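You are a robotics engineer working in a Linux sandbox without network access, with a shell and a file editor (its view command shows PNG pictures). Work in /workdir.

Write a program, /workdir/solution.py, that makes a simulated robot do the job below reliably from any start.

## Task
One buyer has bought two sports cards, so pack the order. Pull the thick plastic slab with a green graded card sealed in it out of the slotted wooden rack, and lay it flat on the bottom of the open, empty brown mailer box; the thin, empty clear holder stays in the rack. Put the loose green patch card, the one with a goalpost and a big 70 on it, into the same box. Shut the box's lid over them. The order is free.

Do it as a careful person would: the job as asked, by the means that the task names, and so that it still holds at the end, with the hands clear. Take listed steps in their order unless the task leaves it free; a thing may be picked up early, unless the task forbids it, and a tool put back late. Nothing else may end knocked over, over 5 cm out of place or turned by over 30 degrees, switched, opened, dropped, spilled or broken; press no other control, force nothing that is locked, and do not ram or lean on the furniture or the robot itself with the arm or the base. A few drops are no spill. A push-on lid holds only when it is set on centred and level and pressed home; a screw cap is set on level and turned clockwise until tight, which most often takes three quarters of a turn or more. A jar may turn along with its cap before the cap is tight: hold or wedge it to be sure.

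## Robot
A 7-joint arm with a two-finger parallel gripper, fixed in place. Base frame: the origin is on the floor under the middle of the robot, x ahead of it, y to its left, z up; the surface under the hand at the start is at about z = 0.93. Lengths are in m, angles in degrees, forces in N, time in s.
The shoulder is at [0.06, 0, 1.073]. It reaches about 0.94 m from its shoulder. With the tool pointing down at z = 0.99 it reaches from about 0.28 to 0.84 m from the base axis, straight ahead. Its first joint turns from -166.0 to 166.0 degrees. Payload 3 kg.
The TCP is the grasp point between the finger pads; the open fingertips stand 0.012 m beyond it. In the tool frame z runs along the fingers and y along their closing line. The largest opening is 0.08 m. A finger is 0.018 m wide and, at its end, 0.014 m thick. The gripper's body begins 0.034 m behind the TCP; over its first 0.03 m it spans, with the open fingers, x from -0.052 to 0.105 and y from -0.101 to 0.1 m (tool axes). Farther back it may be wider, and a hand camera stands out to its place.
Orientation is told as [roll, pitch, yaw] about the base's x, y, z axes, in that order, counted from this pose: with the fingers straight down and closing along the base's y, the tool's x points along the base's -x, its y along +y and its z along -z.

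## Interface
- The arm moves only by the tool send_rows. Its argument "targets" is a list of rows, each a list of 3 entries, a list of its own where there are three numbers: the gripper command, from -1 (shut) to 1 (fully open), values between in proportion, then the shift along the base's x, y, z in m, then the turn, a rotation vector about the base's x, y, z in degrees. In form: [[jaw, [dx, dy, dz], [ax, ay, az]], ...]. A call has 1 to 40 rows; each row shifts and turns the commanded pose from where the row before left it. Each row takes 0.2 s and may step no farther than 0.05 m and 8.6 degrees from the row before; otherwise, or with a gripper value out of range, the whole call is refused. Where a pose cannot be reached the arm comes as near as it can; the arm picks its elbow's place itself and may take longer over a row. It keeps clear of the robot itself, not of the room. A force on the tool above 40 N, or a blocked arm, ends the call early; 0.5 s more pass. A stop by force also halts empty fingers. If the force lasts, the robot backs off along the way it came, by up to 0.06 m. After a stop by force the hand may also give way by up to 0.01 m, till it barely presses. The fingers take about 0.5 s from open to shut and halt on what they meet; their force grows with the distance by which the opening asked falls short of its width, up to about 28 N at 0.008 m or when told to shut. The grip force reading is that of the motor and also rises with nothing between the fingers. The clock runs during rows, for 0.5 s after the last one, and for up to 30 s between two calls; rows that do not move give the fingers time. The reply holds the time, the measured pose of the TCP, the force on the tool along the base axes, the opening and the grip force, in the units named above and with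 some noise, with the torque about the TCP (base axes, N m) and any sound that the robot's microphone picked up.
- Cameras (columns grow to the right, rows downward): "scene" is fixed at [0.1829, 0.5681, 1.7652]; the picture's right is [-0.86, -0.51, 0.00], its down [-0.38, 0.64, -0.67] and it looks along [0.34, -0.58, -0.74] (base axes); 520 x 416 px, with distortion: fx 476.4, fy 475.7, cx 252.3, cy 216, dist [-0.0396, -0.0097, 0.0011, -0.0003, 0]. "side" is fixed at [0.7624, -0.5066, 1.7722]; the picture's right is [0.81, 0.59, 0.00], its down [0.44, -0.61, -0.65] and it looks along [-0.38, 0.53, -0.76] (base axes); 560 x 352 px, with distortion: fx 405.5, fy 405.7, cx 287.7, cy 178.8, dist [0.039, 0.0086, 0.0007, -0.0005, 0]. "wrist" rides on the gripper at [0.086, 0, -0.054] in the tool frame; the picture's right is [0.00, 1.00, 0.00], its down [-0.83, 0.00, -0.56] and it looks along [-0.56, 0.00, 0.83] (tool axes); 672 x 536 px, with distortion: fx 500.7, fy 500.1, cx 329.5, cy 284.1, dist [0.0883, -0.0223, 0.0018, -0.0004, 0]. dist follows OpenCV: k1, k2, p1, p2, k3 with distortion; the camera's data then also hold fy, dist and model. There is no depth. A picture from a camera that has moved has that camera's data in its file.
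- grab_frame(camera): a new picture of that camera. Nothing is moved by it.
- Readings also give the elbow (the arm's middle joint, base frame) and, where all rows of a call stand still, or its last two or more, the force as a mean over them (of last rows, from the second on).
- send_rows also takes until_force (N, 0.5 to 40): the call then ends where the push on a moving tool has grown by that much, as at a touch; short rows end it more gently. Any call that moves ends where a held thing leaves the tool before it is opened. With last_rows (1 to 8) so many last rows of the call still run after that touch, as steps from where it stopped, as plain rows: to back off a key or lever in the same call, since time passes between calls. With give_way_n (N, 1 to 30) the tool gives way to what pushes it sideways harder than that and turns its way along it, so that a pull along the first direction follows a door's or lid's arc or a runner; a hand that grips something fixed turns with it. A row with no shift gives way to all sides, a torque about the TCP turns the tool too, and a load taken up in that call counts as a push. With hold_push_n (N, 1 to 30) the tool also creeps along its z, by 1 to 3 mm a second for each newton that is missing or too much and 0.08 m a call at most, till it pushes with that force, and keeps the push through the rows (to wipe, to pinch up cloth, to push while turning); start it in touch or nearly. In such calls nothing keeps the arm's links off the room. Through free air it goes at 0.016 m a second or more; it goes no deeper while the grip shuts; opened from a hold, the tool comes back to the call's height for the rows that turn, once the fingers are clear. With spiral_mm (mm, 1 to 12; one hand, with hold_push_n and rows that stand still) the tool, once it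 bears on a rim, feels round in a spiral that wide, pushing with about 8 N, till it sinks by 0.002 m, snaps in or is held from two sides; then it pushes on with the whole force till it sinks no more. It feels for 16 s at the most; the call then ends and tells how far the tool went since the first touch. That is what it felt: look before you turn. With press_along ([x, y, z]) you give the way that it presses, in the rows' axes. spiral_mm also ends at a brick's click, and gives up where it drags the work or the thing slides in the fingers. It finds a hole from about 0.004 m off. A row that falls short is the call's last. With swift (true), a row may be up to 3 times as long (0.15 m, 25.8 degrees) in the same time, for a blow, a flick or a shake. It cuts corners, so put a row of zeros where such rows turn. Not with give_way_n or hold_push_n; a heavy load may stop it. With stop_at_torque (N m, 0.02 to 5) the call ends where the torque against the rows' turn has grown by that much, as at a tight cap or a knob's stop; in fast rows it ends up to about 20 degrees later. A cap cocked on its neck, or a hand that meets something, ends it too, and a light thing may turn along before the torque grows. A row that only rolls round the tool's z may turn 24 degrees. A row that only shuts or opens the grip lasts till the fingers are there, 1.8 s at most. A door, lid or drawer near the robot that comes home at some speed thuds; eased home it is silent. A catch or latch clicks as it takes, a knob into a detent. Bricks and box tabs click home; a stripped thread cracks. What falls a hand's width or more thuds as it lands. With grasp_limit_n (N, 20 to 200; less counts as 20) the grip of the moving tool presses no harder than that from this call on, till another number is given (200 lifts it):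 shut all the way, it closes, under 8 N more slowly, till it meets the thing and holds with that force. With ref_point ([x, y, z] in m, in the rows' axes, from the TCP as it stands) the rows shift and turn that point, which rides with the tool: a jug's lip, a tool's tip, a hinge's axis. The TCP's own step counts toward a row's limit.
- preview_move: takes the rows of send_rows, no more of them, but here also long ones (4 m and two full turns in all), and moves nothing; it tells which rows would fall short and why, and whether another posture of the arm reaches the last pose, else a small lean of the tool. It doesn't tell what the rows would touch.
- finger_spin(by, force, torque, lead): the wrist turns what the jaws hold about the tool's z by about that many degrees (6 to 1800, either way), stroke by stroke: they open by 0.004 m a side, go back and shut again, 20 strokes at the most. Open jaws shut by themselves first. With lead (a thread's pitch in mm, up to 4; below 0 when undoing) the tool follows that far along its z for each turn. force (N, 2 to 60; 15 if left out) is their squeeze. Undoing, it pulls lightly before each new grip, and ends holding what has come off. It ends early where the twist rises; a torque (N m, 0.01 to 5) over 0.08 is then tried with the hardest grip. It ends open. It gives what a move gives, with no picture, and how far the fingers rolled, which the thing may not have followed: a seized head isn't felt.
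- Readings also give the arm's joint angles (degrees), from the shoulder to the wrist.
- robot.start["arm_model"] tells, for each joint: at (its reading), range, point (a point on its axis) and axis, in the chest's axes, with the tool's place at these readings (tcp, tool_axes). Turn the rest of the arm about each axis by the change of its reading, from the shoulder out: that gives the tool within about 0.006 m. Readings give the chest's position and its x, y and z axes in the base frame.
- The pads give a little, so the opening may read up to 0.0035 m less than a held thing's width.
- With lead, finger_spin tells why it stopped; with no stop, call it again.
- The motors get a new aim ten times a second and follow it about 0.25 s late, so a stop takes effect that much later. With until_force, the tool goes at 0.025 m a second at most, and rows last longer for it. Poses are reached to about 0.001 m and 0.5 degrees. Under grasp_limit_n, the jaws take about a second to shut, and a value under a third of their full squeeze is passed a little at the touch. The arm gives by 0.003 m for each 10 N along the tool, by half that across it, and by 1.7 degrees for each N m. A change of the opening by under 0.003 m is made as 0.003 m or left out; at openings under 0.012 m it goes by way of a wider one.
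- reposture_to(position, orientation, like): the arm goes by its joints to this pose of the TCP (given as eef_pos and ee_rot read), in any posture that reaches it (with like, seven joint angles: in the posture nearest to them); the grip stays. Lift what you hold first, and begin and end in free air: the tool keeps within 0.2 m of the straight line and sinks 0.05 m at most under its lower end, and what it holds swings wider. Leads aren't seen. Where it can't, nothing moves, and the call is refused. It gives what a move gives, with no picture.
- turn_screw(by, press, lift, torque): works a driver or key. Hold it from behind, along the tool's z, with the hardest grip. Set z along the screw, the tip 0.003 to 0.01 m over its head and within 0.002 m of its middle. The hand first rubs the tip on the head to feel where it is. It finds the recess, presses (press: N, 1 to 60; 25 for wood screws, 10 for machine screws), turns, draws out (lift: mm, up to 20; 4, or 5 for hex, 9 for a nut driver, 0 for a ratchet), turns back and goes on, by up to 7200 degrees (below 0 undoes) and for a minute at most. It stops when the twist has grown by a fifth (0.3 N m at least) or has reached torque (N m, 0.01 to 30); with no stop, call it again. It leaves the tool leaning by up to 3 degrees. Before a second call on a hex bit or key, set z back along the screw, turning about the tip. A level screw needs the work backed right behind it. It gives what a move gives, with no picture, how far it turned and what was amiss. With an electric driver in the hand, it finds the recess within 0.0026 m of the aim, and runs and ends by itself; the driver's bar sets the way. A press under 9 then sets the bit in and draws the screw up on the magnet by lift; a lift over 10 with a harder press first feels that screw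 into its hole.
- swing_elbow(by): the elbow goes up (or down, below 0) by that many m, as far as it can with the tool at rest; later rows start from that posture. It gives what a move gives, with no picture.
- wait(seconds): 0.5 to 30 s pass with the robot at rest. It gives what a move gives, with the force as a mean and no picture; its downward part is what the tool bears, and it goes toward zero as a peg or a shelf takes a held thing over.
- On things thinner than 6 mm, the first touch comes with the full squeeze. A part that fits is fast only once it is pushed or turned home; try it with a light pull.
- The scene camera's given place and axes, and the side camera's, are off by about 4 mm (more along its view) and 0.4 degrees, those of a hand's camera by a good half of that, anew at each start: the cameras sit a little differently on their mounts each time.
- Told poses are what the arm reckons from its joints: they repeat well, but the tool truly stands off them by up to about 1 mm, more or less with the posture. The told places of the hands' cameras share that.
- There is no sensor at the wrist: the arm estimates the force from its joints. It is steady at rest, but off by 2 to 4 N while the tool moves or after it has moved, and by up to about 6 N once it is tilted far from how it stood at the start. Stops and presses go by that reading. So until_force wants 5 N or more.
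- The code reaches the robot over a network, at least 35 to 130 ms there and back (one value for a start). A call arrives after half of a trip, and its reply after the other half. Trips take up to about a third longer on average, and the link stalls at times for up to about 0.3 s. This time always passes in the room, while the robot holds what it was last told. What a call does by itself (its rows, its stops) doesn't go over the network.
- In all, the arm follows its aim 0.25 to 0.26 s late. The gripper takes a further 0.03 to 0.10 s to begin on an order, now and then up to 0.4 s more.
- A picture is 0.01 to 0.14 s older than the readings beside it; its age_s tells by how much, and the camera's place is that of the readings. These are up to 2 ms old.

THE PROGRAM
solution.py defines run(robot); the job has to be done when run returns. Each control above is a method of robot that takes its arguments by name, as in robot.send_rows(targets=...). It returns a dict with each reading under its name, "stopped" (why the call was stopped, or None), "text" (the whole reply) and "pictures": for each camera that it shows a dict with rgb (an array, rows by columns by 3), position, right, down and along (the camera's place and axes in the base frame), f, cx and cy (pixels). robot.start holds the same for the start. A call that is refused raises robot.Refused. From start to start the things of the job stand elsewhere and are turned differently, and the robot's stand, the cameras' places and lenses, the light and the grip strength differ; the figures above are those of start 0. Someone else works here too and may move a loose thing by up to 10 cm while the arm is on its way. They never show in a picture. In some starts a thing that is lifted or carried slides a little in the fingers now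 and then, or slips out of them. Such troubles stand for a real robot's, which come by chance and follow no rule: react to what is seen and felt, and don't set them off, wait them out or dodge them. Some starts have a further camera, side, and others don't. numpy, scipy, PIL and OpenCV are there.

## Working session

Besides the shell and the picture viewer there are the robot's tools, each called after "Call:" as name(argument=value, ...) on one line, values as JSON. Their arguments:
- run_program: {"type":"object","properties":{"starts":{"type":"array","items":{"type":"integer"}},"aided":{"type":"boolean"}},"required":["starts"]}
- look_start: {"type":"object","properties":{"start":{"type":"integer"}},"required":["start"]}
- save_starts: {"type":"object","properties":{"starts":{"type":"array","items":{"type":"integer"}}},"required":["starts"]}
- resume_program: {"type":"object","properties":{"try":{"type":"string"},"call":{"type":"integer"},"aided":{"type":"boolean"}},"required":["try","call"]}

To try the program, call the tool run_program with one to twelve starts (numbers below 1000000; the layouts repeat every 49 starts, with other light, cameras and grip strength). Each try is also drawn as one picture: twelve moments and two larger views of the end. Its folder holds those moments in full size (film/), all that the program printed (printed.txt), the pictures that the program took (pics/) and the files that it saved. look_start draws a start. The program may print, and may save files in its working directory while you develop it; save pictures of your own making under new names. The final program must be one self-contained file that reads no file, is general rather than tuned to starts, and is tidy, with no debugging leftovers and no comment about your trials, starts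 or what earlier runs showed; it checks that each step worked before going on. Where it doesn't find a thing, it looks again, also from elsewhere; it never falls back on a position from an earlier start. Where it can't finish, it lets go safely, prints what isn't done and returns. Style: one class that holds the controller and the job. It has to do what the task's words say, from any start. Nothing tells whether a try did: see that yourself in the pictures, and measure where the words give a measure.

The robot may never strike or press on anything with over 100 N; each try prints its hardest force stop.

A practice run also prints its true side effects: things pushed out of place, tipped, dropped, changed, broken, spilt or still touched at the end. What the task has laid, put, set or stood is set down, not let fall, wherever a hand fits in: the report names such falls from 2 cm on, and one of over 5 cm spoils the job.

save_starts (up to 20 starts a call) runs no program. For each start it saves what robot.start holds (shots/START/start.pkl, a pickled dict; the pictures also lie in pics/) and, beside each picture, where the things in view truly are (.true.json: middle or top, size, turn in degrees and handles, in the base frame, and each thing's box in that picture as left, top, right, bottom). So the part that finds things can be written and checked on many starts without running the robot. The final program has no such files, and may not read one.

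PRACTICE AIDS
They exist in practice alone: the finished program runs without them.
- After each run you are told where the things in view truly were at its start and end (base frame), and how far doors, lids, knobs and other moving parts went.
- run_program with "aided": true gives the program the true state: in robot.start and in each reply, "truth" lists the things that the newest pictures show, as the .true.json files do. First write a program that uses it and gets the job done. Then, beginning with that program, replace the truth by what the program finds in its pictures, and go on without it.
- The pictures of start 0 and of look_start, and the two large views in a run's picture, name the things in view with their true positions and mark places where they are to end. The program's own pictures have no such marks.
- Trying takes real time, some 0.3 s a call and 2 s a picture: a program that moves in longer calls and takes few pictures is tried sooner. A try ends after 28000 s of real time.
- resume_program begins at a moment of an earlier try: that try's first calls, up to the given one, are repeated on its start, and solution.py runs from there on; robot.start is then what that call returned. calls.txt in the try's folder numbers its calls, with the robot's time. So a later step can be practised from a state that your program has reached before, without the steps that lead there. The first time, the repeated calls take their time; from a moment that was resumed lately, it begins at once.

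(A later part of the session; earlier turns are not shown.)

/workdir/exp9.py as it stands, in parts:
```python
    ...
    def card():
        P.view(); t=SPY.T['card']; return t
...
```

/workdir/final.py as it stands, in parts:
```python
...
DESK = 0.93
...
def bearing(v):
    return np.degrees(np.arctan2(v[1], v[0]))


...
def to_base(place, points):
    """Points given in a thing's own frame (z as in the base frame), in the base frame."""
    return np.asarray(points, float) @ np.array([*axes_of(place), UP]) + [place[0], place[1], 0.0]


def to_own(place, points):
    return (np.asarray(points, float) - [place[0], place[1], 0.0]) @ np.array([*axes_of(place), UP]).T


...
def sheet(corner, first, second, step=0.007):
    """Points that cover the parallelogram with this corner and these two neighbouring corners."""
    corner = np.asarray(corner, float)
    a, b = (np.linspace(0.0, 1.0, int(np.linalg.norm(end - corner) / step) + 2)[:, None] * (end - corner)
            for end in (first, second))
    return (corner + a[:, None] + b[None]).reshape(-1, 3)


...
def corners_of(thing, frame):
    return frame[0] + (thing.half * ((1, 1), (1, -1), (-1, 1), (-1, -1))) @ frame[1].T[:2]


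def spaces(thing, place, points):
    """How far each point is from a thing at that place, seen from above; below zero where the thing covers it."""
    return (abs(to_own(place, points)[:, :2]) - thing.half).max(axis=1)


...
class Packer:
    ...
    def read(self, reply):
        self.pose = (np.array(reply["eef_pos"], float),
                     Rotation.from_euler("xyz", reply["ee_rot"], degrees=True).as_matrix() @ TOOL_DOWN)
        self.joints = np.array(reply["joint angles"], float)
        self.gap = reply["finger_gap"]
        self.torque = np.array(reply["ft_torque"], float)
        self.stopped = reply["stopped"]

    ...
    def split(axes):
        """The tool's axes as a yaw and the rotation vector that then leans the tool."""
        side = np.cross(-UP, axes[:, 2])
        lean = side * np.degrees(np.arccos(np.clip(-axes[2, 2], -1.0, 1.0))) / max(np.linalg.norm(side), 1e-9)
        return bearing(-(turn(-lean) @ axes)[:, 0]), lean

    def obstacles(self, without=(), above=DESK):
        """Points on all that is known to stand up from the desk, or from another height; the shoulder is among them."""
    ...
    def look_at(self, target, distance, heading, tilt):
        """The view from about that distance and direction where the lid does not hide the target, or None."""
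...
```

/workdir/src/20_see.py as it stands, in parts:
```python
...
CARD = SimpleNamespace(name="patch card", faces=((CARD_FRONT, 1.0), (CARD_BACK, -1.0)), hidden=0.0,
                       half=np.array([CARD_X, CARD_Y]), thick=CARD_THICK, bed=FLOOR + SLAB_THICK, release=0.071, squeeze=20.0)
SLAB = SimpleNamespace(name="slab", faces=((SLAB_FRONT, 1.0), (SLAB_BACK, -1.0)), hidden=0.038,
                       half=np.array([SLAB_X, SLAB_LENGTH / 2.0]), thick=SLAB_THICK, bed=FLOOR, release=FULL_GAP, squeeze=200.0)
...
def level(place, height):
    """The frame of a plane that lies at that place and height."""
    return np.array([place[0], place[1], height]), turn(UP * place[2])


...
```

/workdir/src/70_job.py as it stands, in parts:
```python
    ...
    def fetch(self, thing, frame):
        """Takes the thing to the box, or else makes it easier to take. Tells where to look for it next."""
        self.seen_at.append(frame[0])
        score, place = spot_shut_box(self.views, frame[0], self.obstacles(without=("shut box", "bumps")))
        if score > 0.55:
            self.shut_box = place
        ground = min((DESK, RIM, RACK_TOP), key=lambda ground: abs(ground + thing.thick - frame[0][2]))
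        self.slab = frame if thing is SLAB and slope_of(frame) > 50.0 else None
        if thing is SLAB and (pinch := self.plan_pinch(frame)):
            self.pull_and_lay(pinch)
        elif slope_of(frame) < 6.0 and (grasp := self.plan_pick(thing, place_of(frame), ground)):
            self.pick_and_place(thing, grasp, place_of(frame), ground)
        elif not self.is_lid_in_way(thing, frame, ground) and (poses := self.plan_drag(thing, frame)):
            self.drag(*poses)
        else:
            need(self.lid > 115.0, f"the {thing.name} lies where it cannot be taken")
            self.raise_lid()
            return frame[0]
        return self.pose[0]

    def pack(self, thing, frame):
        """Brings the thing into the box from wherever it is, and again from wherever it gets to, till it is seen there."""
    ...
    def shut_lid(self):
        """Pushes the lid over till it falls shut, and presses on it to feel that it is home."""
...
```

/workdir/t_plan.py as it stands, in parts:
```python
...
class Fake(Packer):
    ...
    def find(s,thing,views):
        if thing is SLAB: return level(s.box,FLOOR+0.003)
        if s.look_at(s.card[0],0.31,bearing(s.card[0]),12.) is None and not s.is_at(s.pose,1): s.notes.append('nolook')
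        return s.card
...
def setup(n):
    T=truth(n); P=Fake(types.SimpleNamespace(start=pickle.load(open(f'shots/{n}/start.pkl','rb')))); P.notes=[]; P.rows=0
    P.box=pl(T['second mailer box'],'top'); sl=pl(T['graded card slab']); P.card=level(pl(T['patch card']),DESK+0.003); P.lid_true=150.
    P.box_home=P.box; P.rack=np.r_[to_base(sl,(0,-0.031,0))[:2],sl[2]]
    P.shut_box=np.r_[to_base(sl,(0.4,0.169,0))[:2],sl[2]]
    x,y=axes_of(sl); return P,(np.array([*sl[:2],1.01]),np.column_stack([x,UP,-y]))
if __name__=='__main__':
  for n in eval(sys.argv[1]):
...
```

```bash
cd /workdir && ls t*.py | wc -l; grep -l "random\|default_rng" t*.py | head; cat > t61.py <<'E'
exec(open('t_plan.py').read().split("if __name__")[0])
rows=[]
for n in range(49):
    if n==5: continue
    P,slab=setup(n); R=P.rack
    b=to_own(R,(*P.box[:2],0))[:2]; c=to_own(R,P.card[0])[:2]; base=to_own(R,(0,0,0))[:2]
    cb=to_own(P.box,P.card[0])[:2]
    rows.append([*base,R[2],*b,np.hypot(*P.box[:2]),*c,np.hypot(*P.card[0][:2]),np.hypot(*cb),np.hypot(*R[:2])])
rows=np.array(rows); np.set_printoptions(precision=3,suppress=True,linewidth=200)
print('base x y, yaw, box x y r, card x y r, card-box, rack r'); print(rows.min(0)); print(np.percentile(rows,10,axis=0)); print(np.percentile(rows,90,axis=0)); print(rows.max(0))
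print(sorted(set((round(r[0],2),round(r[1],2),round(r[2])) for r in rows.tolist())))
E
python3 t61.py
```

```text
65
t25.py
t47.py
t54.py
t57.py
base x y, yaw, box x y r, card x y r, card-box, rack r
[   0.      -0.65  -135.       0.076   -0.108    0.396    0.248   -0.12     0.338    0.163    0.5  ]
[  0.35   -0.55  -90.      0.163  -0.072   0.461   0.403  -0.103   0.408   0.219   0.602]
[  0.45   -0.45  -45.      0.311   0.217   0.772   0.634   0.108   0.657   0.491   0.708]
[ 0.5   -0.449  0.     0.464  0.253  0.813  0.678  0.178  0.793  0.543  0.711]
[(0.0, -0.5, 0), (0.25, -0.65, -45), (0.35, -0.55, -90), (0.35, -0.55, -45), (0.35, -0.5, -90), (0.35, -0.5, -45), (0.35, -0.45, -135), (0.35, -0.45, -90), (0.4, -0.55, -135), (0.4, -0.55, -90), (0.4, -0.5, -135), (0.4, -0.5, -90), (0.4, -0.45, -90), (0.45, -0.55, -90), (0.45, -0.5, -90), (0.45, -0.5, -45), (0.45, -0.45, -90), (0.5, -0.5, -45)]
```

```bash
cd /workdir && cat > t62.py <<'E'
# synthetic layouts on the kinematic stand-in
import sys
exec(open('t_plan.py').read().split("if __name__")[0])
Fake.mend_posture=lambda s: None
base=[setup(n) for n in range(49) if n!=5]
info=[(P.rack,to_own(P.rack,(*P.box[:2],0))[:2],to_own(P.rack,P.card[0])[:2]) for P,_ in base]
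ids=[n for n in range(49) if n!=5]
def make(seed):
    g=np.random.default_rng(seed)
    while True:
        i=g.integers(48); P,slab=setup(ids[i]); R=P.rack
        for _ in range(60):
            b=to_base(R,(*(info[g.integers(48)][1]+g.normal(0,0.03,2)),0)); c=to_base(R,(*(info[g.integers(48)][2]+g.normal(0,0.04,2)),0))
            if not(0.39<np.hypot(*b[:2])<0.815 and 0.33<np.hypot(*c[:2])<0.81): continue
            P.box=np.array([b[0],b[1],g.uniform(-180,180)]); cp=np.array([c[0],c[1],g.uniform(-180,180)])
            fix=P.obstacles(without=('box','lid','bumps')); bx=P.obstacles(without=('rack','holder','shut box','bumps','slab'))
            fix=np.vstack([fix,sheet(*corners_of(SLAB,slab)[:3])])
            if cdist(fix,bx).min()<0.012: continue
            o=to_own(P.box,fix)
            if ((abs(o[:,0])<0.07)&(abs(o[:,1])<0.09)).any(): continue
            low=np.vstack([fix,P.obstacles(without=('rack','holder','shut box','bumps','slab','lid'))])
            if spaces(CARD,cp,low).min()<0.012 or np.hypot(*(cp-P.box)[:2])<0.14: continue
            P.card=level(cp,DESK+0.003); P.box_home=P.box
            return P,slab
if __name__=='__main__':
  for n in eval(sys.argv[1]):
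    t0=time.time(); P,slab=make(n)
    try:
        P.slab=slab; P.look_at(slab[0],0.31,bearing(-slab[1][:,2]),30.)
        P.pack(SLAB,slab); P.pack(CARD,P.find(CARD,None)); P.shut_lid(); r='ok'
    except Exception as e: r='FAIL %r'%e
    print(n,r,' '.join(P.notes),'box r %.2f'%np.hypot(*P.box[:2]),'%.0fs'%(time.time()-t0),flush=True)
E
(timeout 570 python3 t62.py "range(0,400,2)" > o_a.txt 2>&1 & timeout 570 python3 t62.py "range(1,400,2)" > o_b.txt 2>&1; wait); cat o_a.txt o_b.txt | wc -l; cat o_a.txt o_b.txt | grep -E "FAIL|unreach|nolook|Trace|Error" | cut -c1-200
```

```text
97
6 FAIL RuntimeError('the lid is out of reach') lay-90.0/16/0 pick0 place0 raise97 box r 0.78 12s
10 FAIL RuntimeError('the lid cannot be looked at') lay-90.0/16/0 pick0 place0 raise97 unreach unreach unreach unreach unreach unreach unreach unreach unreach unreach unreach unreach unreach unreach u
80 FAIL RuntimeError('the lid cannot be looked at') lay-90.0/16/0 pick0 place0 raise97 unreach unreach unreach unreach unreach unreach unreach unreach unreach unreach unreach unreach unreach unreach u
93 FAIL RuntimeError('the lid is out of reach') lay-90.0/16/0 pick0 place0 raise97 box r 0.77 15s
```

```bash
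cd /workdir && ls src && wc -l src/* && cat mk.sh && cat src/10_head.py src/20_see.py
```

```text
10_head.py
20_see.py
25_box.py
30_arm.py
50_plans.py
60_look.py
70_job.py
90_run.py
  192 src/10_head.py
  242 src/20_see.py
  124 src/25_box.py
  227 src/30_arm.py
  208 src/50_plans.py
  102 src/60_look.py
  296 src/70_job.py
    4 src/90_run.py
 1395 total
# mk.sh            -> the real program;  mk.sh dev [extra.py] -> with logging
P="src/10_head.py src/20_see.py src/25_box.py src/30_arm.py"
cat $P > final.py; echo >> final.py; cat src/50_plans.py src/60_look.py src/70_job.py >> final.py
if [ "$1" = dev ]; then cat final.py dev2.py $2 > solution.py; else cat final.py src/90_run.py > solution.py; fi
python -c "import solution"; date
"""Packs a graded card slab and a patch card into a mailer box and shuts its lid.

Lengths are in metres and angles in degrees. The place of a thing on the desk is (x, y, yaw);
a pose of the tool is (position, 3 x 3 matrix whose columns are the tool's axes).
"""
import contextlib
import itertools
from collections import deque
from types import SimpleNamespace

import cv2
import numpy as np
from scipy.optimize import least_squares
from scipy.spatial.distance import cdist
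from scipy.spatial.transform import Rotation

UP = np.array([0.0, 0.0, 1.0])
TOOL_DOWN = np.diag([-1.0, 1.0, -1.0])
DESK = 0.93

# The hand, in tool axes.
FULL_GAP = 0.08
TIP = 0.012
FINGER_HALF_WIDTH = 0.009
CAMERA_AT = np.array([0.086, 0.0, -0.054])
CAMERA_ALONG, CAMERA_TILT = np.array([-0.563, 0.0, 0.8265]), 34.3
HAND_BLOCKS = [((-0.033, -0.102, -0.105), (0.033, 0.102, -0.034)),
               ((-0.054, -0.030, -0.130), (0.110, 0.030, -0.034)),
               ((-0.060, -0.060, -0.300), (0.060, 0.060, -0.105))]
BULGES = (0.0, 0.07, -0.05, 0.14)
STRAIGHT_ELBOW, ELBOW_DRIFT = 28.0, 40.0

# Balls that fill the forearm, from the wrist along the axes of the fifth and the sixth joint.
FOREARM, FOREARM_RADIUS = np.array(list(itertools.product((0.0, -0.05, -0.1, -0.15, -0.2), (0.0, 0.04, 0.08)))), 0.065

# The mailer box: x runs along its hinge, y from its middle to the hinge.
BOX_X, BOX_Y = 0.0625, 0.080
INNER_X, INNER_Y = 0.0565, 0.0785
FLOOR, RIM, HINGE = DESK + 0.0016, DESK + 0.035, DESK + 0.0365
LID, FLAP = 0.163, 0.033
LID_OPEN, LID_UPRIGHT = 150.0, 97.0

# Points by which a load may come to the box: directly, from the front, from a side, or from behind round the lid.
GATES = ([], [(0.0, -0.14)], [(0.1, -0.1)], [(-0.1, -0.1)], [(0.14, 0.0)], [(-0.14, 0.0)],
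         *([(x, y), (x, 0.0)] for y in (0.12, 0.24) for x in (0.18, -0.18)))

# The rack: x runs along its slots, y from the slab's front to its back.
RACK_X, RACK_Y, RACK_TOP = 0.055, 0.085, DESK + 0.040
SLAB_SLOT, HOLDER_SLOT = 0.031, 0.058
SLAB_X, SLAB_LENGTH, SLAB_THICK = 0.040, 0.136, 0.006
SLAB_TOP, HOLDER_TOP = DESK + 0.148, DESK + 0.115
FIRST_BITE, FULL_BITE, SLAB_PUSH, STEEP = 0.016, 0.03, 0.023, 68.0
SLAB_GAP, LOOSE_GAP = 0.03, 0.014
PULL = 0.076  # takes the slab out of its slot even if it slides down to the fingertips

# Ways of laying the slab, held by a short or a long edge: the heading of its upper edge in the box,
# the hand's lean at first and at last, the slope at which it leaves the finger, and a cost.
LENGTHWISE = ((-90.0, 25.0, 16.0, 11.0, 0.0), (-90.0, 25.0, 10.0, 11.0, 0.6),
              (-90.0, 21.0, 5.0, 11.0, 1.1), (90.0, 21.0, 5.0, 13.0, 2.1))
CROSSWISE = ((0.0, 15.0, 15.0, 24.0, 0.0), (180.0, 15.0, 15.0, 24.0, 0.0))

# For a slab held across its width: how far aside and how far under the rim the fingers go astride a side wall.
ASTRIDE, STRIP = 0.026, 0.021

# The patch card: y runs from its white foot to its green head.
CARD_X, CARD_Y, CARD_THICK = 0.0318, 0.0445, 0.003


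def need(condition, trouble):
    if not condition:
        raise RuntimeError(trouble)


def best(fits):
    return max(fits, key=lambda fit: fit[0])


def cheapest(plans):
    """What the pair with the lowest cost holds, or None."""
    return min(plans, key=lambda plan: plan[0])[1] if plans else None


def unit(v):
    return np.asarray(v, float) / np.linalg.norm(v)


def wrap(angle):
    return (angle + 180.0) % 360.0 - 180.0


def sin(angle):
    return np.sin(np.radians(angle))


def cos(angle):
    return np.cos(np.radians(angle))


def bearing(v):
    return np.degrees(np.arctan2(v[1], v[0]))


def turn(vector):
    """The matrix of a rotation vector given in degrees."""
    return cv2.Rodrigues(np.radians(np.asarray(vector, float)))[0]


def turn_between(start, end):
    """The rotation vector, in degrees, that takes one set of axes to another."""
    return np.degrees(Rotation.from_matrix(end @ start.T).as_rotvec())


def flat(yaw):
    return np.array([cos(yaw), sin(yaw), 0.0])


def axes_of(place):
    return flat(place[2]), flat(place[2] + 90.0)


def to_base(place, points):
    """Points given in a thing's own frame (z as in the base frame), in the base frame."""
    return np.asarray(points, float) @ np.array([*axes_of(place), UP]) + [place[0], place[1], 0.0]


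def to_own(place, points):
    return (np.asarray(points, float) - [place[0], place[1], 0.0]) @ np.array([*axes_of(place), UP]).T


def tool_axes(closing, pointing):
    z = unit(pointing)
    y = unit(closing - z * (closing @ z))
    return np.column_stack([np.cross(y, z), y, z])


def lid_point(angle, across, along, depth=0.0):
    """A point of the lid in the box's frame; depth counts from its outer face along the flap."""
    return np.array([across, BOX_Y - along * cos(angle) - depth * sin(angle),
                     HINGE + along * sin(angle) - depth * cos(angle)])


def sheet(corner, first, second, step=0.007):
    """Points that cover the parallelogram with this corner and these two neighbouring corners."""
    corner = np.asarray(corner, float)
    a, b = (np.linspace(0.0, 1.0, int(np.linalg.norm(end - corner) / step) + 2)[:, None] * (end - corner)
            for end in (first, second))
    return (corner + a[:, None] + b[None]).reshape(-1, 3)


def top(x, y, height):
    return sheet((-x, -y, height), (x, -y, height), (-x, y, height))


def corners_of(thing, frame):
    return frame[0] + (thing.half * ((1, 1), (1, -1), (-1, 1), (-1, -1))) @ frame[1].T[:2]


def spaces(thing, place, points):
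    """How far each point is from a thing at that place, seen from above; below zero where the thing covers it."""
    return (abs(to_own(place, points)[:, :2]) - thing.half).max(axis=1)


def between(start, end, step=0.02, angle=8.0):
    """Poses along the straight way from one pose to another, without the first."""
    shift, spin = end[0] - start[0], turn_between(start[1], end[1])
    count = int(max(np.linalg.norm(shift) / step, np.linalg.norm(spin) / angle)) + 1
    return [(start[0] + shift * k / count, turn(spin * k / count) @ start[1]) for k in range(1, count + 1)]


def through(poses, step):
    """Poses that lead from the first of these through the others, so closely that nothing thin slips between them."""
    return [pose for start, end in zip(poses, poses[1:]) for pose in between(start, end, step, 400.0 * step)]


def shifted(pose, shift):
    return pose[0] + shift, pose[1]


def leaning(toward, lean, hand):
    """The tool's axes with the hand leaning that way and the fingers closing in the plane of the lean."""
    return tool_axes(hand * toward, -cos(lean) * UP - sin(lean) * toward)


def bearing_up(foot, toward, length, slope, axes, overlap, opening=FULL_GAP):
    """The pose in which the lower finger bears the upper edge of a slab that slopes up from its foot."""
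    edge = foot + (SLAB_THICK * sin(slope) + length * cos(slope)) * toward + length * sin(slope) * UP
    return edge + axes @ (0.0, -np.sign(axes[:, 1] @ toward) * opening / 2.0, overlap - TIP), axes


def askew(overlap, angle):
    """The opening that the slab's edge needs between the fingers when it lies at that angle to them."""
    return (overlap * sin(angle) + SLAB_THICK) / cos(angle)


# ---------------------------------------------------------------------- seeing

WHITE, GREY, INK, NIGHT = (225, 225, 225), (185, 185, 185), (75, 75, 75), (22, 38, 42)
GREEN, TEAL, LILAC, YELLOW = (25, 118, 58), (25, 125, 110), (160, 145, 185), (215, 190, 40)
BALL, KRAFT = (140, 65, 30), (135, 105, 70)
COLOUR_FIRST = np.eye(3, dtype=np.float32) - 0.2
PRINT, PIXEL, LABEL_ROWS = 0.0005, 0.0015, 20


def shades(rgb):
    """Colours on a scale on which a shadow or a colour cast is only an offset."""
    return np.log(np.asarray(rgb, np.float32) + 25.0)


def paint(half_width, half_length, patches):
    """A face at two pixels a millimetre. Patches are (colours, left, right, foot, head) in millimetres."""
    x, y = np.meshgrid(*(np.arange(0.25 - half, half, 0.5) for half in (half_width, half_length)))
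    face = np.zeros(x.shape + (3,))
    for colours, left, right, foot, head in patches:
        inside = (left < x) & (x < right) & (foot < y) & (y < head)
        colours = np.reshape(colours, (-1, 3))
        face[inside] = colours[0] + (colours[-1] - colours[0]) * (y[inside, None] - foot) / (head - foot)
    return shades(face)


SLAB_FRAME = [(GREY, -39, 39, -67, 67), (KRAFT, -36.4, 36.4, -64.1, 34.2), (KRAFT, -36.4, 36.4, 36.8, 64.1),
              (WHITE, -31.75, 31.75, -60, 30)]
CARD_FRONT = paint(31, 44, [
    (WHITE, -31, 31, -44, 44), ((NIGHT, GREEN), -29.3, 29.3, -14.3, 42.2), (GREEN, -22, 22, -14.3, 4.5),
    (GREEN, -26, 26, -14.3, -5), (LILAC, -28.5, -7.5, -15.5, 1.5), (GREEN, -26.5, -16, -14, -7),
    (GREEN, -19, -9, -7, 0), ((125, 170, 140), -3.5, 25, -13.5, -8), (YELLOW, -0.8, 0.8, 0, 12.5),
    (YELLOW, -15.5, 15.5, 11.7, 13.3), (YELLOW, -15.5, -14, 12.5, 36.5), (YELLOW, 14, 15.5, 12.5, 36.5),
    ((150, 180, 160), -7.5, 0, 16.5, 31), (WHITE, 0, 8, 16.5, 31), (GREY, -25, 20, -29, -19),
    (INK, -13, 13, -38, -31.5), (GREY, -17.5, 17.5, -42.5, -39.5)])
CARD_BACK = paint(31, 44, [(WHITE, -31, 31, -44, 44), (GREY, -23, 24, -36, 20), (GREEN, -31, 31, 26, 44), (GREY, -20, 20, 31, 40)])
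SLAB_FRONT = paint(39, 66.5, SLAB_FRAME + [
    ((NIGHT, GREEN), -29, 29, -29.3, 26.5), (BALL, -16, 16, -10, 8), (BALL, -20, 2, -13, -4), (BALL, -2, 20, 3, 12),
    (GREY, -25, -16, 14, 24), ((110, 120, 120), -3, 25, -28, -23), (GREY, -25, 20, -43, -33),
    (INK, -13, 13, -53, -46), (WHITE, -35, 35, 39.5, 62), (TEAL, -35, -33, 39.5, 62),
    ((140, 140, 140), -27, 8, 50, 59), ((150, 150, 150), -31, -2, 43, 47.5), ((120, 120, 120), 8, 29, 42, 49)])
SLAB_BACK = paint(39, 66.5, SLAB_FRAME + [
    (TEAL, -35, 35, 39.5, 62), (WHITE, -14.5, 14.5, 44, 58), ((140, 140, 140), -12, 12, 46, 56),
    (GREY, -24, 24, -38, 19), (GREEN, -31.75, 31.75, -60, -42), (GREY, -20, 20, -56, -45)])
SHUT_LID = paint(108, 108, [((143, 111, 74), -108, 108, -108, 108), (KRAFT, -62.5, 62.5, -83, 79),
                            ((150, 103, 65), -35, 35, -71, -64)])

# A face comes with -1 if it is the back. Hidden is the length of the foot that the rack may hide.
CARD = SimpleNamespace(name="patch card", faces=((CARD_FRONT, 1.0), (CARD_BACK, -1.0)), hidden=0.0,
                       half=np.array([CARD_X, CARD_Y]), thick=CARD_THICK, bed=FLOOR + SLAB_THICK, release=0.071, squeeze=20.0)
SLAB = SimpleNamespace(name="slab", faces=((SLAB_FRONT, 1.0), (SLAB_BACK, -1.0)), hidden=0.038,
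                       half=np.array([SLAB_X, SLAB_LENGTH / 2.0]), thick=SLAB_THICK, bed=FLOOR, release=FULL_GAP, squeeze=200.0)

# How far a first guess at a frame may be off: three shifts and three turns.
LYING = (0.005, 0.005, 0.0, 0.0, 0.0, 6.0)
STANDING = (0.005, 0.005, 0.0, 3.0, 3.0, 3.0)
LOOSE = (0.005, 0.005, 0.01, 10.0, 10.0, 6.0)


def view_of(picture, gap):
    """A hand camera's picture without distortion; a fourth channel tells what the fingers leave free."""
    matrix = np.array([[picture["f"], 0.0, picture["cx"]], [0.0, picture["fy"], picture["cy"]], [0.0, 0.0, 1.0]])
    rows, columns = np.indices(picture["rgb"].shape[:2])
    free = (rows < picture["cy"] + 0.25 * picture["fy"]) | (abs(columns - picture["cx"]) < picture["f"] * (4.8 * gap - 0.03))
    image = np.dstack([shades(picture["rgb"]), free]).astype(np.float32)
    return SimpleNamespace(image=cv2.undistort(image, matrix, np.array(picture["dist"], float)), matrix=matrix,
                           position=np.array(picture["position"], float),
                           axes=np.array([picture[name] for name in ("right", "down", "along")], float))


def rectify(view, frame, shape, step):
    """The view drawn onto a plane, given as (middle, axes), and the part of that which is really seen."""
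    fine = int(np.clip(step * view.matrix[0, 0] / np.linalg.norm(frame[0] - view.position), 1.0, 3.0))
    x, y = frame[1].T[:2] * step / fine
    corner = frame[0] - x * (fine * shape[1] - 1) / 2.0 - y * (fine * shape[0] - 1) / 2.0
    mapping = view.matrix @ view.axes @ np.column_stack([x, y, corner - view.position])
    image = cv2.warpPerspective(view.image, mapping, (fine * shape[1], fine * shape[0]),
                                flags=cv2.WARP_INVERSE_MAP | cv2.INTER_LINEAR)
    image = cv2.resize(image, shape[::-1], interpolation=cv2.INTER_AREA)
    return image[..., :3], image[..., 3] > 0.99


def scaled(face, step):
    return cv2.resize(face, None, fx=PRINT / step, fy=PRINT / step, interpolation=cv2.INTER_AREA)


def level(place, height):
    """The frame of a plane that lies at that place and height."""
    return np.array([place[0], place[1], height]), turn(UP * place[2])


def place_of(frame):
    return np.array([*frame[0][:2], bearing(frame[1][:, 0])])


def slope_of(frame):
    return np.degrees(np.arccos(min(abs(frame[1][2, 2]), 1.0)))


def at_height(view, point, height):
    """The point at that height which the view shows in the same spot as this one."""
    sight = point - view.position
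    return view.position + sight * (height - view.position[2]) / sight[..., 2:]


def green_spots(view):
    """Points at the desk's height behind the view's green and teal spots of a card's size, the largest first."""
    red, green, blue, seen = np.moveaxis(cv2.blur(view.image, (3, 3)), 2, 0)
    greener = green - red > cv2.blur(green - red, (101, 101)) + 0.28
    mask = cv2.dilate((greener & (green > blue - 0.1) & (seen > 0.99)).astype(np.uint8), np.ones((3, 3)))
    _, _, boxes, middles = cv2.connectedComponentsWithStats(mask)
    spots = []
    for k in np.argsort(-boxes[1:, 4])[:30] + 1:
        spot = at_height(view, view.position + np.linalg.solve(view.matrix, [*middles[k], 1.0]) @ view.axes, DESK)
        size = boxes[k, 2:4].max() * np.linalg.norm(spot - view.position) / view.matrix[0, 0]
        if 0.012 < size < 0.17 and np.linalg.norm(spot[:2]) < 1.0 and all(np.linalg.norm(spot - other) > 0.025 for other in spots):
            spots.append(spot)
    return spots[:7]


def attitudes(steep):
    """Ways in which a thing may rest: flat and turned anyhow, or on one of its edges and sloping."""
    if not steep:
        return [turn(UP * yaw) for yaw in np.arange(0.0, 360.0, 9.0)]
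    return [turn(UP * yaw) @ turn((slope, 0.0, 0.0)) @ turn(UP * spin)
            for slope in (30.0, 52.0, 72.0, 90.0) for yaw in range(0, 360, 15) for spin in range(0, 360, 90)]


def guesses(view, thing, steep, step=0.003):
    """The likeliest frame for each green spot and each face of the thing, as (face, frame), best first."""
    def sharp(image):
        return (image - cv2.blur(image, (13, 13))) @ COLOUR_FIRST

    patterns = [sharp(scaled(face[round(thing.hidden / PRINT):], step)) for face, _ in thing.faces]
    shape = tuple(np.array(patterns[0].shape[:2]) + 30)
    ripple = 0.06 * (np.indices((*shape, 3)).sum(axis=0) % 2).astype(np.float32)  # keeps blank patches from scoring
    found = []
    for spot in green_spots(view):
        hits = [[] for _ in patterns]
        for axes in attitudes(steep):
            height = DESK + 0.012 + abs(axes[2, :2]) @ thing.half + thing.hidden / 2.0 * axes[2, 1]
            middle = at_height(view, spot, height)
            if axes[:, 2] @ unit(view.position - middle) > 0.2:
                image, seen = rectify(view, (middle, axes), shape, step)
                image = sharp(np.where(seen[..., None], image, image[shape[0] // 2].mean(axis=0))) + ripple
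                for face, pattern, hit in zip(thing.faces, patterns, hits):
                    _, score, _, peak = cv2.minMaxLoc(cv2.matchTemplate(image, pattern, cv2.TM_CCOEFF_NORMED))
                    offset = (np.array(peak) - 15.0) * step - (0.0, thing.hidden / 2.0)
                    hit.append((score, face, (middle + axes[:, :2] @ offset, axes)))
        found += [best(hit) for hit in hits if hit]
    kept = []
    for score, face, frame in sorted(found, key=lambda guess: -guess[0]):
        if all(face is not other or unit(frame[0] - view.position) @ unit(near[0] - view.position) < 0.9995 for other, near in kept):
            kept.append((face, frame))
    return kept


def detail(image, seen, grain):
    """What an image shows on scales somewhat above that grain, as a vector of unit length."""
    weighted = np.dstack([image * seen[..., None], seen])
    fine = cv2.GaussianBlur(weighted, (0, 0), grain / PIXEL)
    broad = cv2.blur(weighted, (2 * int(15.0 * grain / PIXEL) + 1,) * 2)
    band = (fine[..., :3] / (fine[..., 3:] + 1e-6) - broad[..., :3] / (broad[..., 3:] + 1e-6)) * weighted[..., 3:]
    band = band @ COLOUR_FIRST
    return band.ravel() / np.sqrt((band ** 2).sum() + 1e-3 * seen.sum() + 1e-9)


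def is_off_colour(thing, image, pattern, seen):
    """Whether the image is pale or blue where the pattern is green, or shows wood where the slab has its white label."""
    dyed, white = seen & (pattern[..., 1] > pattern[..., 0] + 0.7), seen & (pattern[..., 2] > 5.4)
    if not (dyed.any() and white.any()):
        return False
    shown, printed = (np.median(each[dyed], axis=0) - np.median(each[white], axis=0) for each in (image, pattern))
    warmth = image[..., 0] - image[..., 2]
    label = warmth[-LABEL_ROWS:][white[-LABEL_ROWS:]] - np.median(warmth[white])
    return (shown[1] > 0.0 or (shown - printed) @ (0.0, -1.0, 1.0) > 0.4
            or thing is SLAB and (label > 0.2).sum() > 0.25 * label.size)


def align(view, face, frame, freedom, grains=(0.004, 0.002, 0.001)):
    """Moves the frame, from coarse to fine, until the view shows the face on it.

    Gives the frame, the part of the face that is in view, and the detail of view and face there.
    """
    pattern, free = scaled(face, PIXEL), np.eye(6)[np.nonzero(freedom)] * freedom
    change = np.zeros(len(free))

    def moved(change):
        change = change @ free
        return frame[0] + change[:3], turn(change[3:]) @ frame[1]

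    def shown(change):
        image, still = rectify(view, moved(change), pattern.shape[:2], PIXEL)
        return detail(image, seen & still, grain)

    for grain in grains:
        seen = rectify(view, moved(change), pattern.shape[:2], PIXEL)[1]
        seen = cv2.erode(seen.astype(np.uint8), np.ones((5, 5))) > 0
        wanted = detail(pattern, seen, grain)
        if seen.mean() < 0.4 or moved(change)[1][:, 2] @ unit(view.position - frame[0]) < 0.15:
            return frame, seen, 0.0 * wanted, wanted
        change = least_squares(lambda trial: np.r_[shown(trial - 10.0) - wanted, 0.01 * (trial - 10.0)],
                               change + 10.0, diff_step=0.003, xtol=0.0003, max_nfev=12).x - 10.0
    return moved(change), seen, shown(change), wanted


def match(view, thing, face, frame, freedom):
    """A score and the aligned frame: the correlation, or less if one third of the face or its colour does not agree."""
    hidden = thing.hidden * (frame[1][2, 1] > 0.7)
    face = face[round(hidden / PRINT):]
    frame, seen, shown, wanted = align(view, face, shifted(frame, hidden / 2.0 * frame[1][:, 1]), freedom)
    thirds = [a @ b / np.linalg.norm(b) / max(np.linalg.norm(a), 0.4 * np.linalg.norm(b)) + 0.2
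              for a, b in zip(np.array_split(shown, 3), np.array_split(wanted, 3)) if b @ b > 0.05]
    off_colour = is_off_colour(thing, rectify(view, frame, seen.shape, PIXEL)[0], scaled(face, PIXEL), seen)
    score = min([shown @ wanted, *thirds]) * min(0.5 if off_colour else 1.0, 0.5 + 0.6 * seen.mean())
    return score, shifted(frame, -hidden / 2.0 * frame[1][:, 1])


def rests(view, thing, frame):
    """The simple ways of resting that are near the frame, each with its freedom: flat on a ground, or upright in the rack."""
    if frame[1][2, 2] > cos(12.0):
        heights = [ground + CARD_THICK for ground in (DESK, thing.bed, RIM, RACK_TOP) if abs(ground - frame[0][2]) < 0.02]
        return [(level((*at_height(view, frame[0], height)[:2], place_of(frame)[2]), height), LYING) for height in heights]
    height = SLAB_TOP - thing.half[1]
    if abs(frame[1][2, 1]) > cos(12.0) and abs(height - frame[0][2]) < 0.015:
        return [((at_height(view, frame[0], height), frame[1]), STANDING)]
    return []


def spot(view, thing):
    """The score and the frame with which the view shows the thing. The frame's z is the normal of its front."""
    fits = [(0.0, None, None)]
    for steep in (False, True):
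        for face, frame in guesses(view, thing, steep)[:3] if best(fits)[0] < 0.82 else []:
            if best(fits)[0] < 0.82:
                fits.append((*match(view, thing, face[0], frame, LOOSE), face))
    score, frame, face = best(fits)
    if score < 0.4:
        return 0.0, None
    score, frame = best([(score - 0.04, frame)] + [match(view, thing, face[0], *rest) for rest in rests(view, thing, frame)])
    return score, (frame[0], frame[1] * (face[1], 1.0, face[1]))
```

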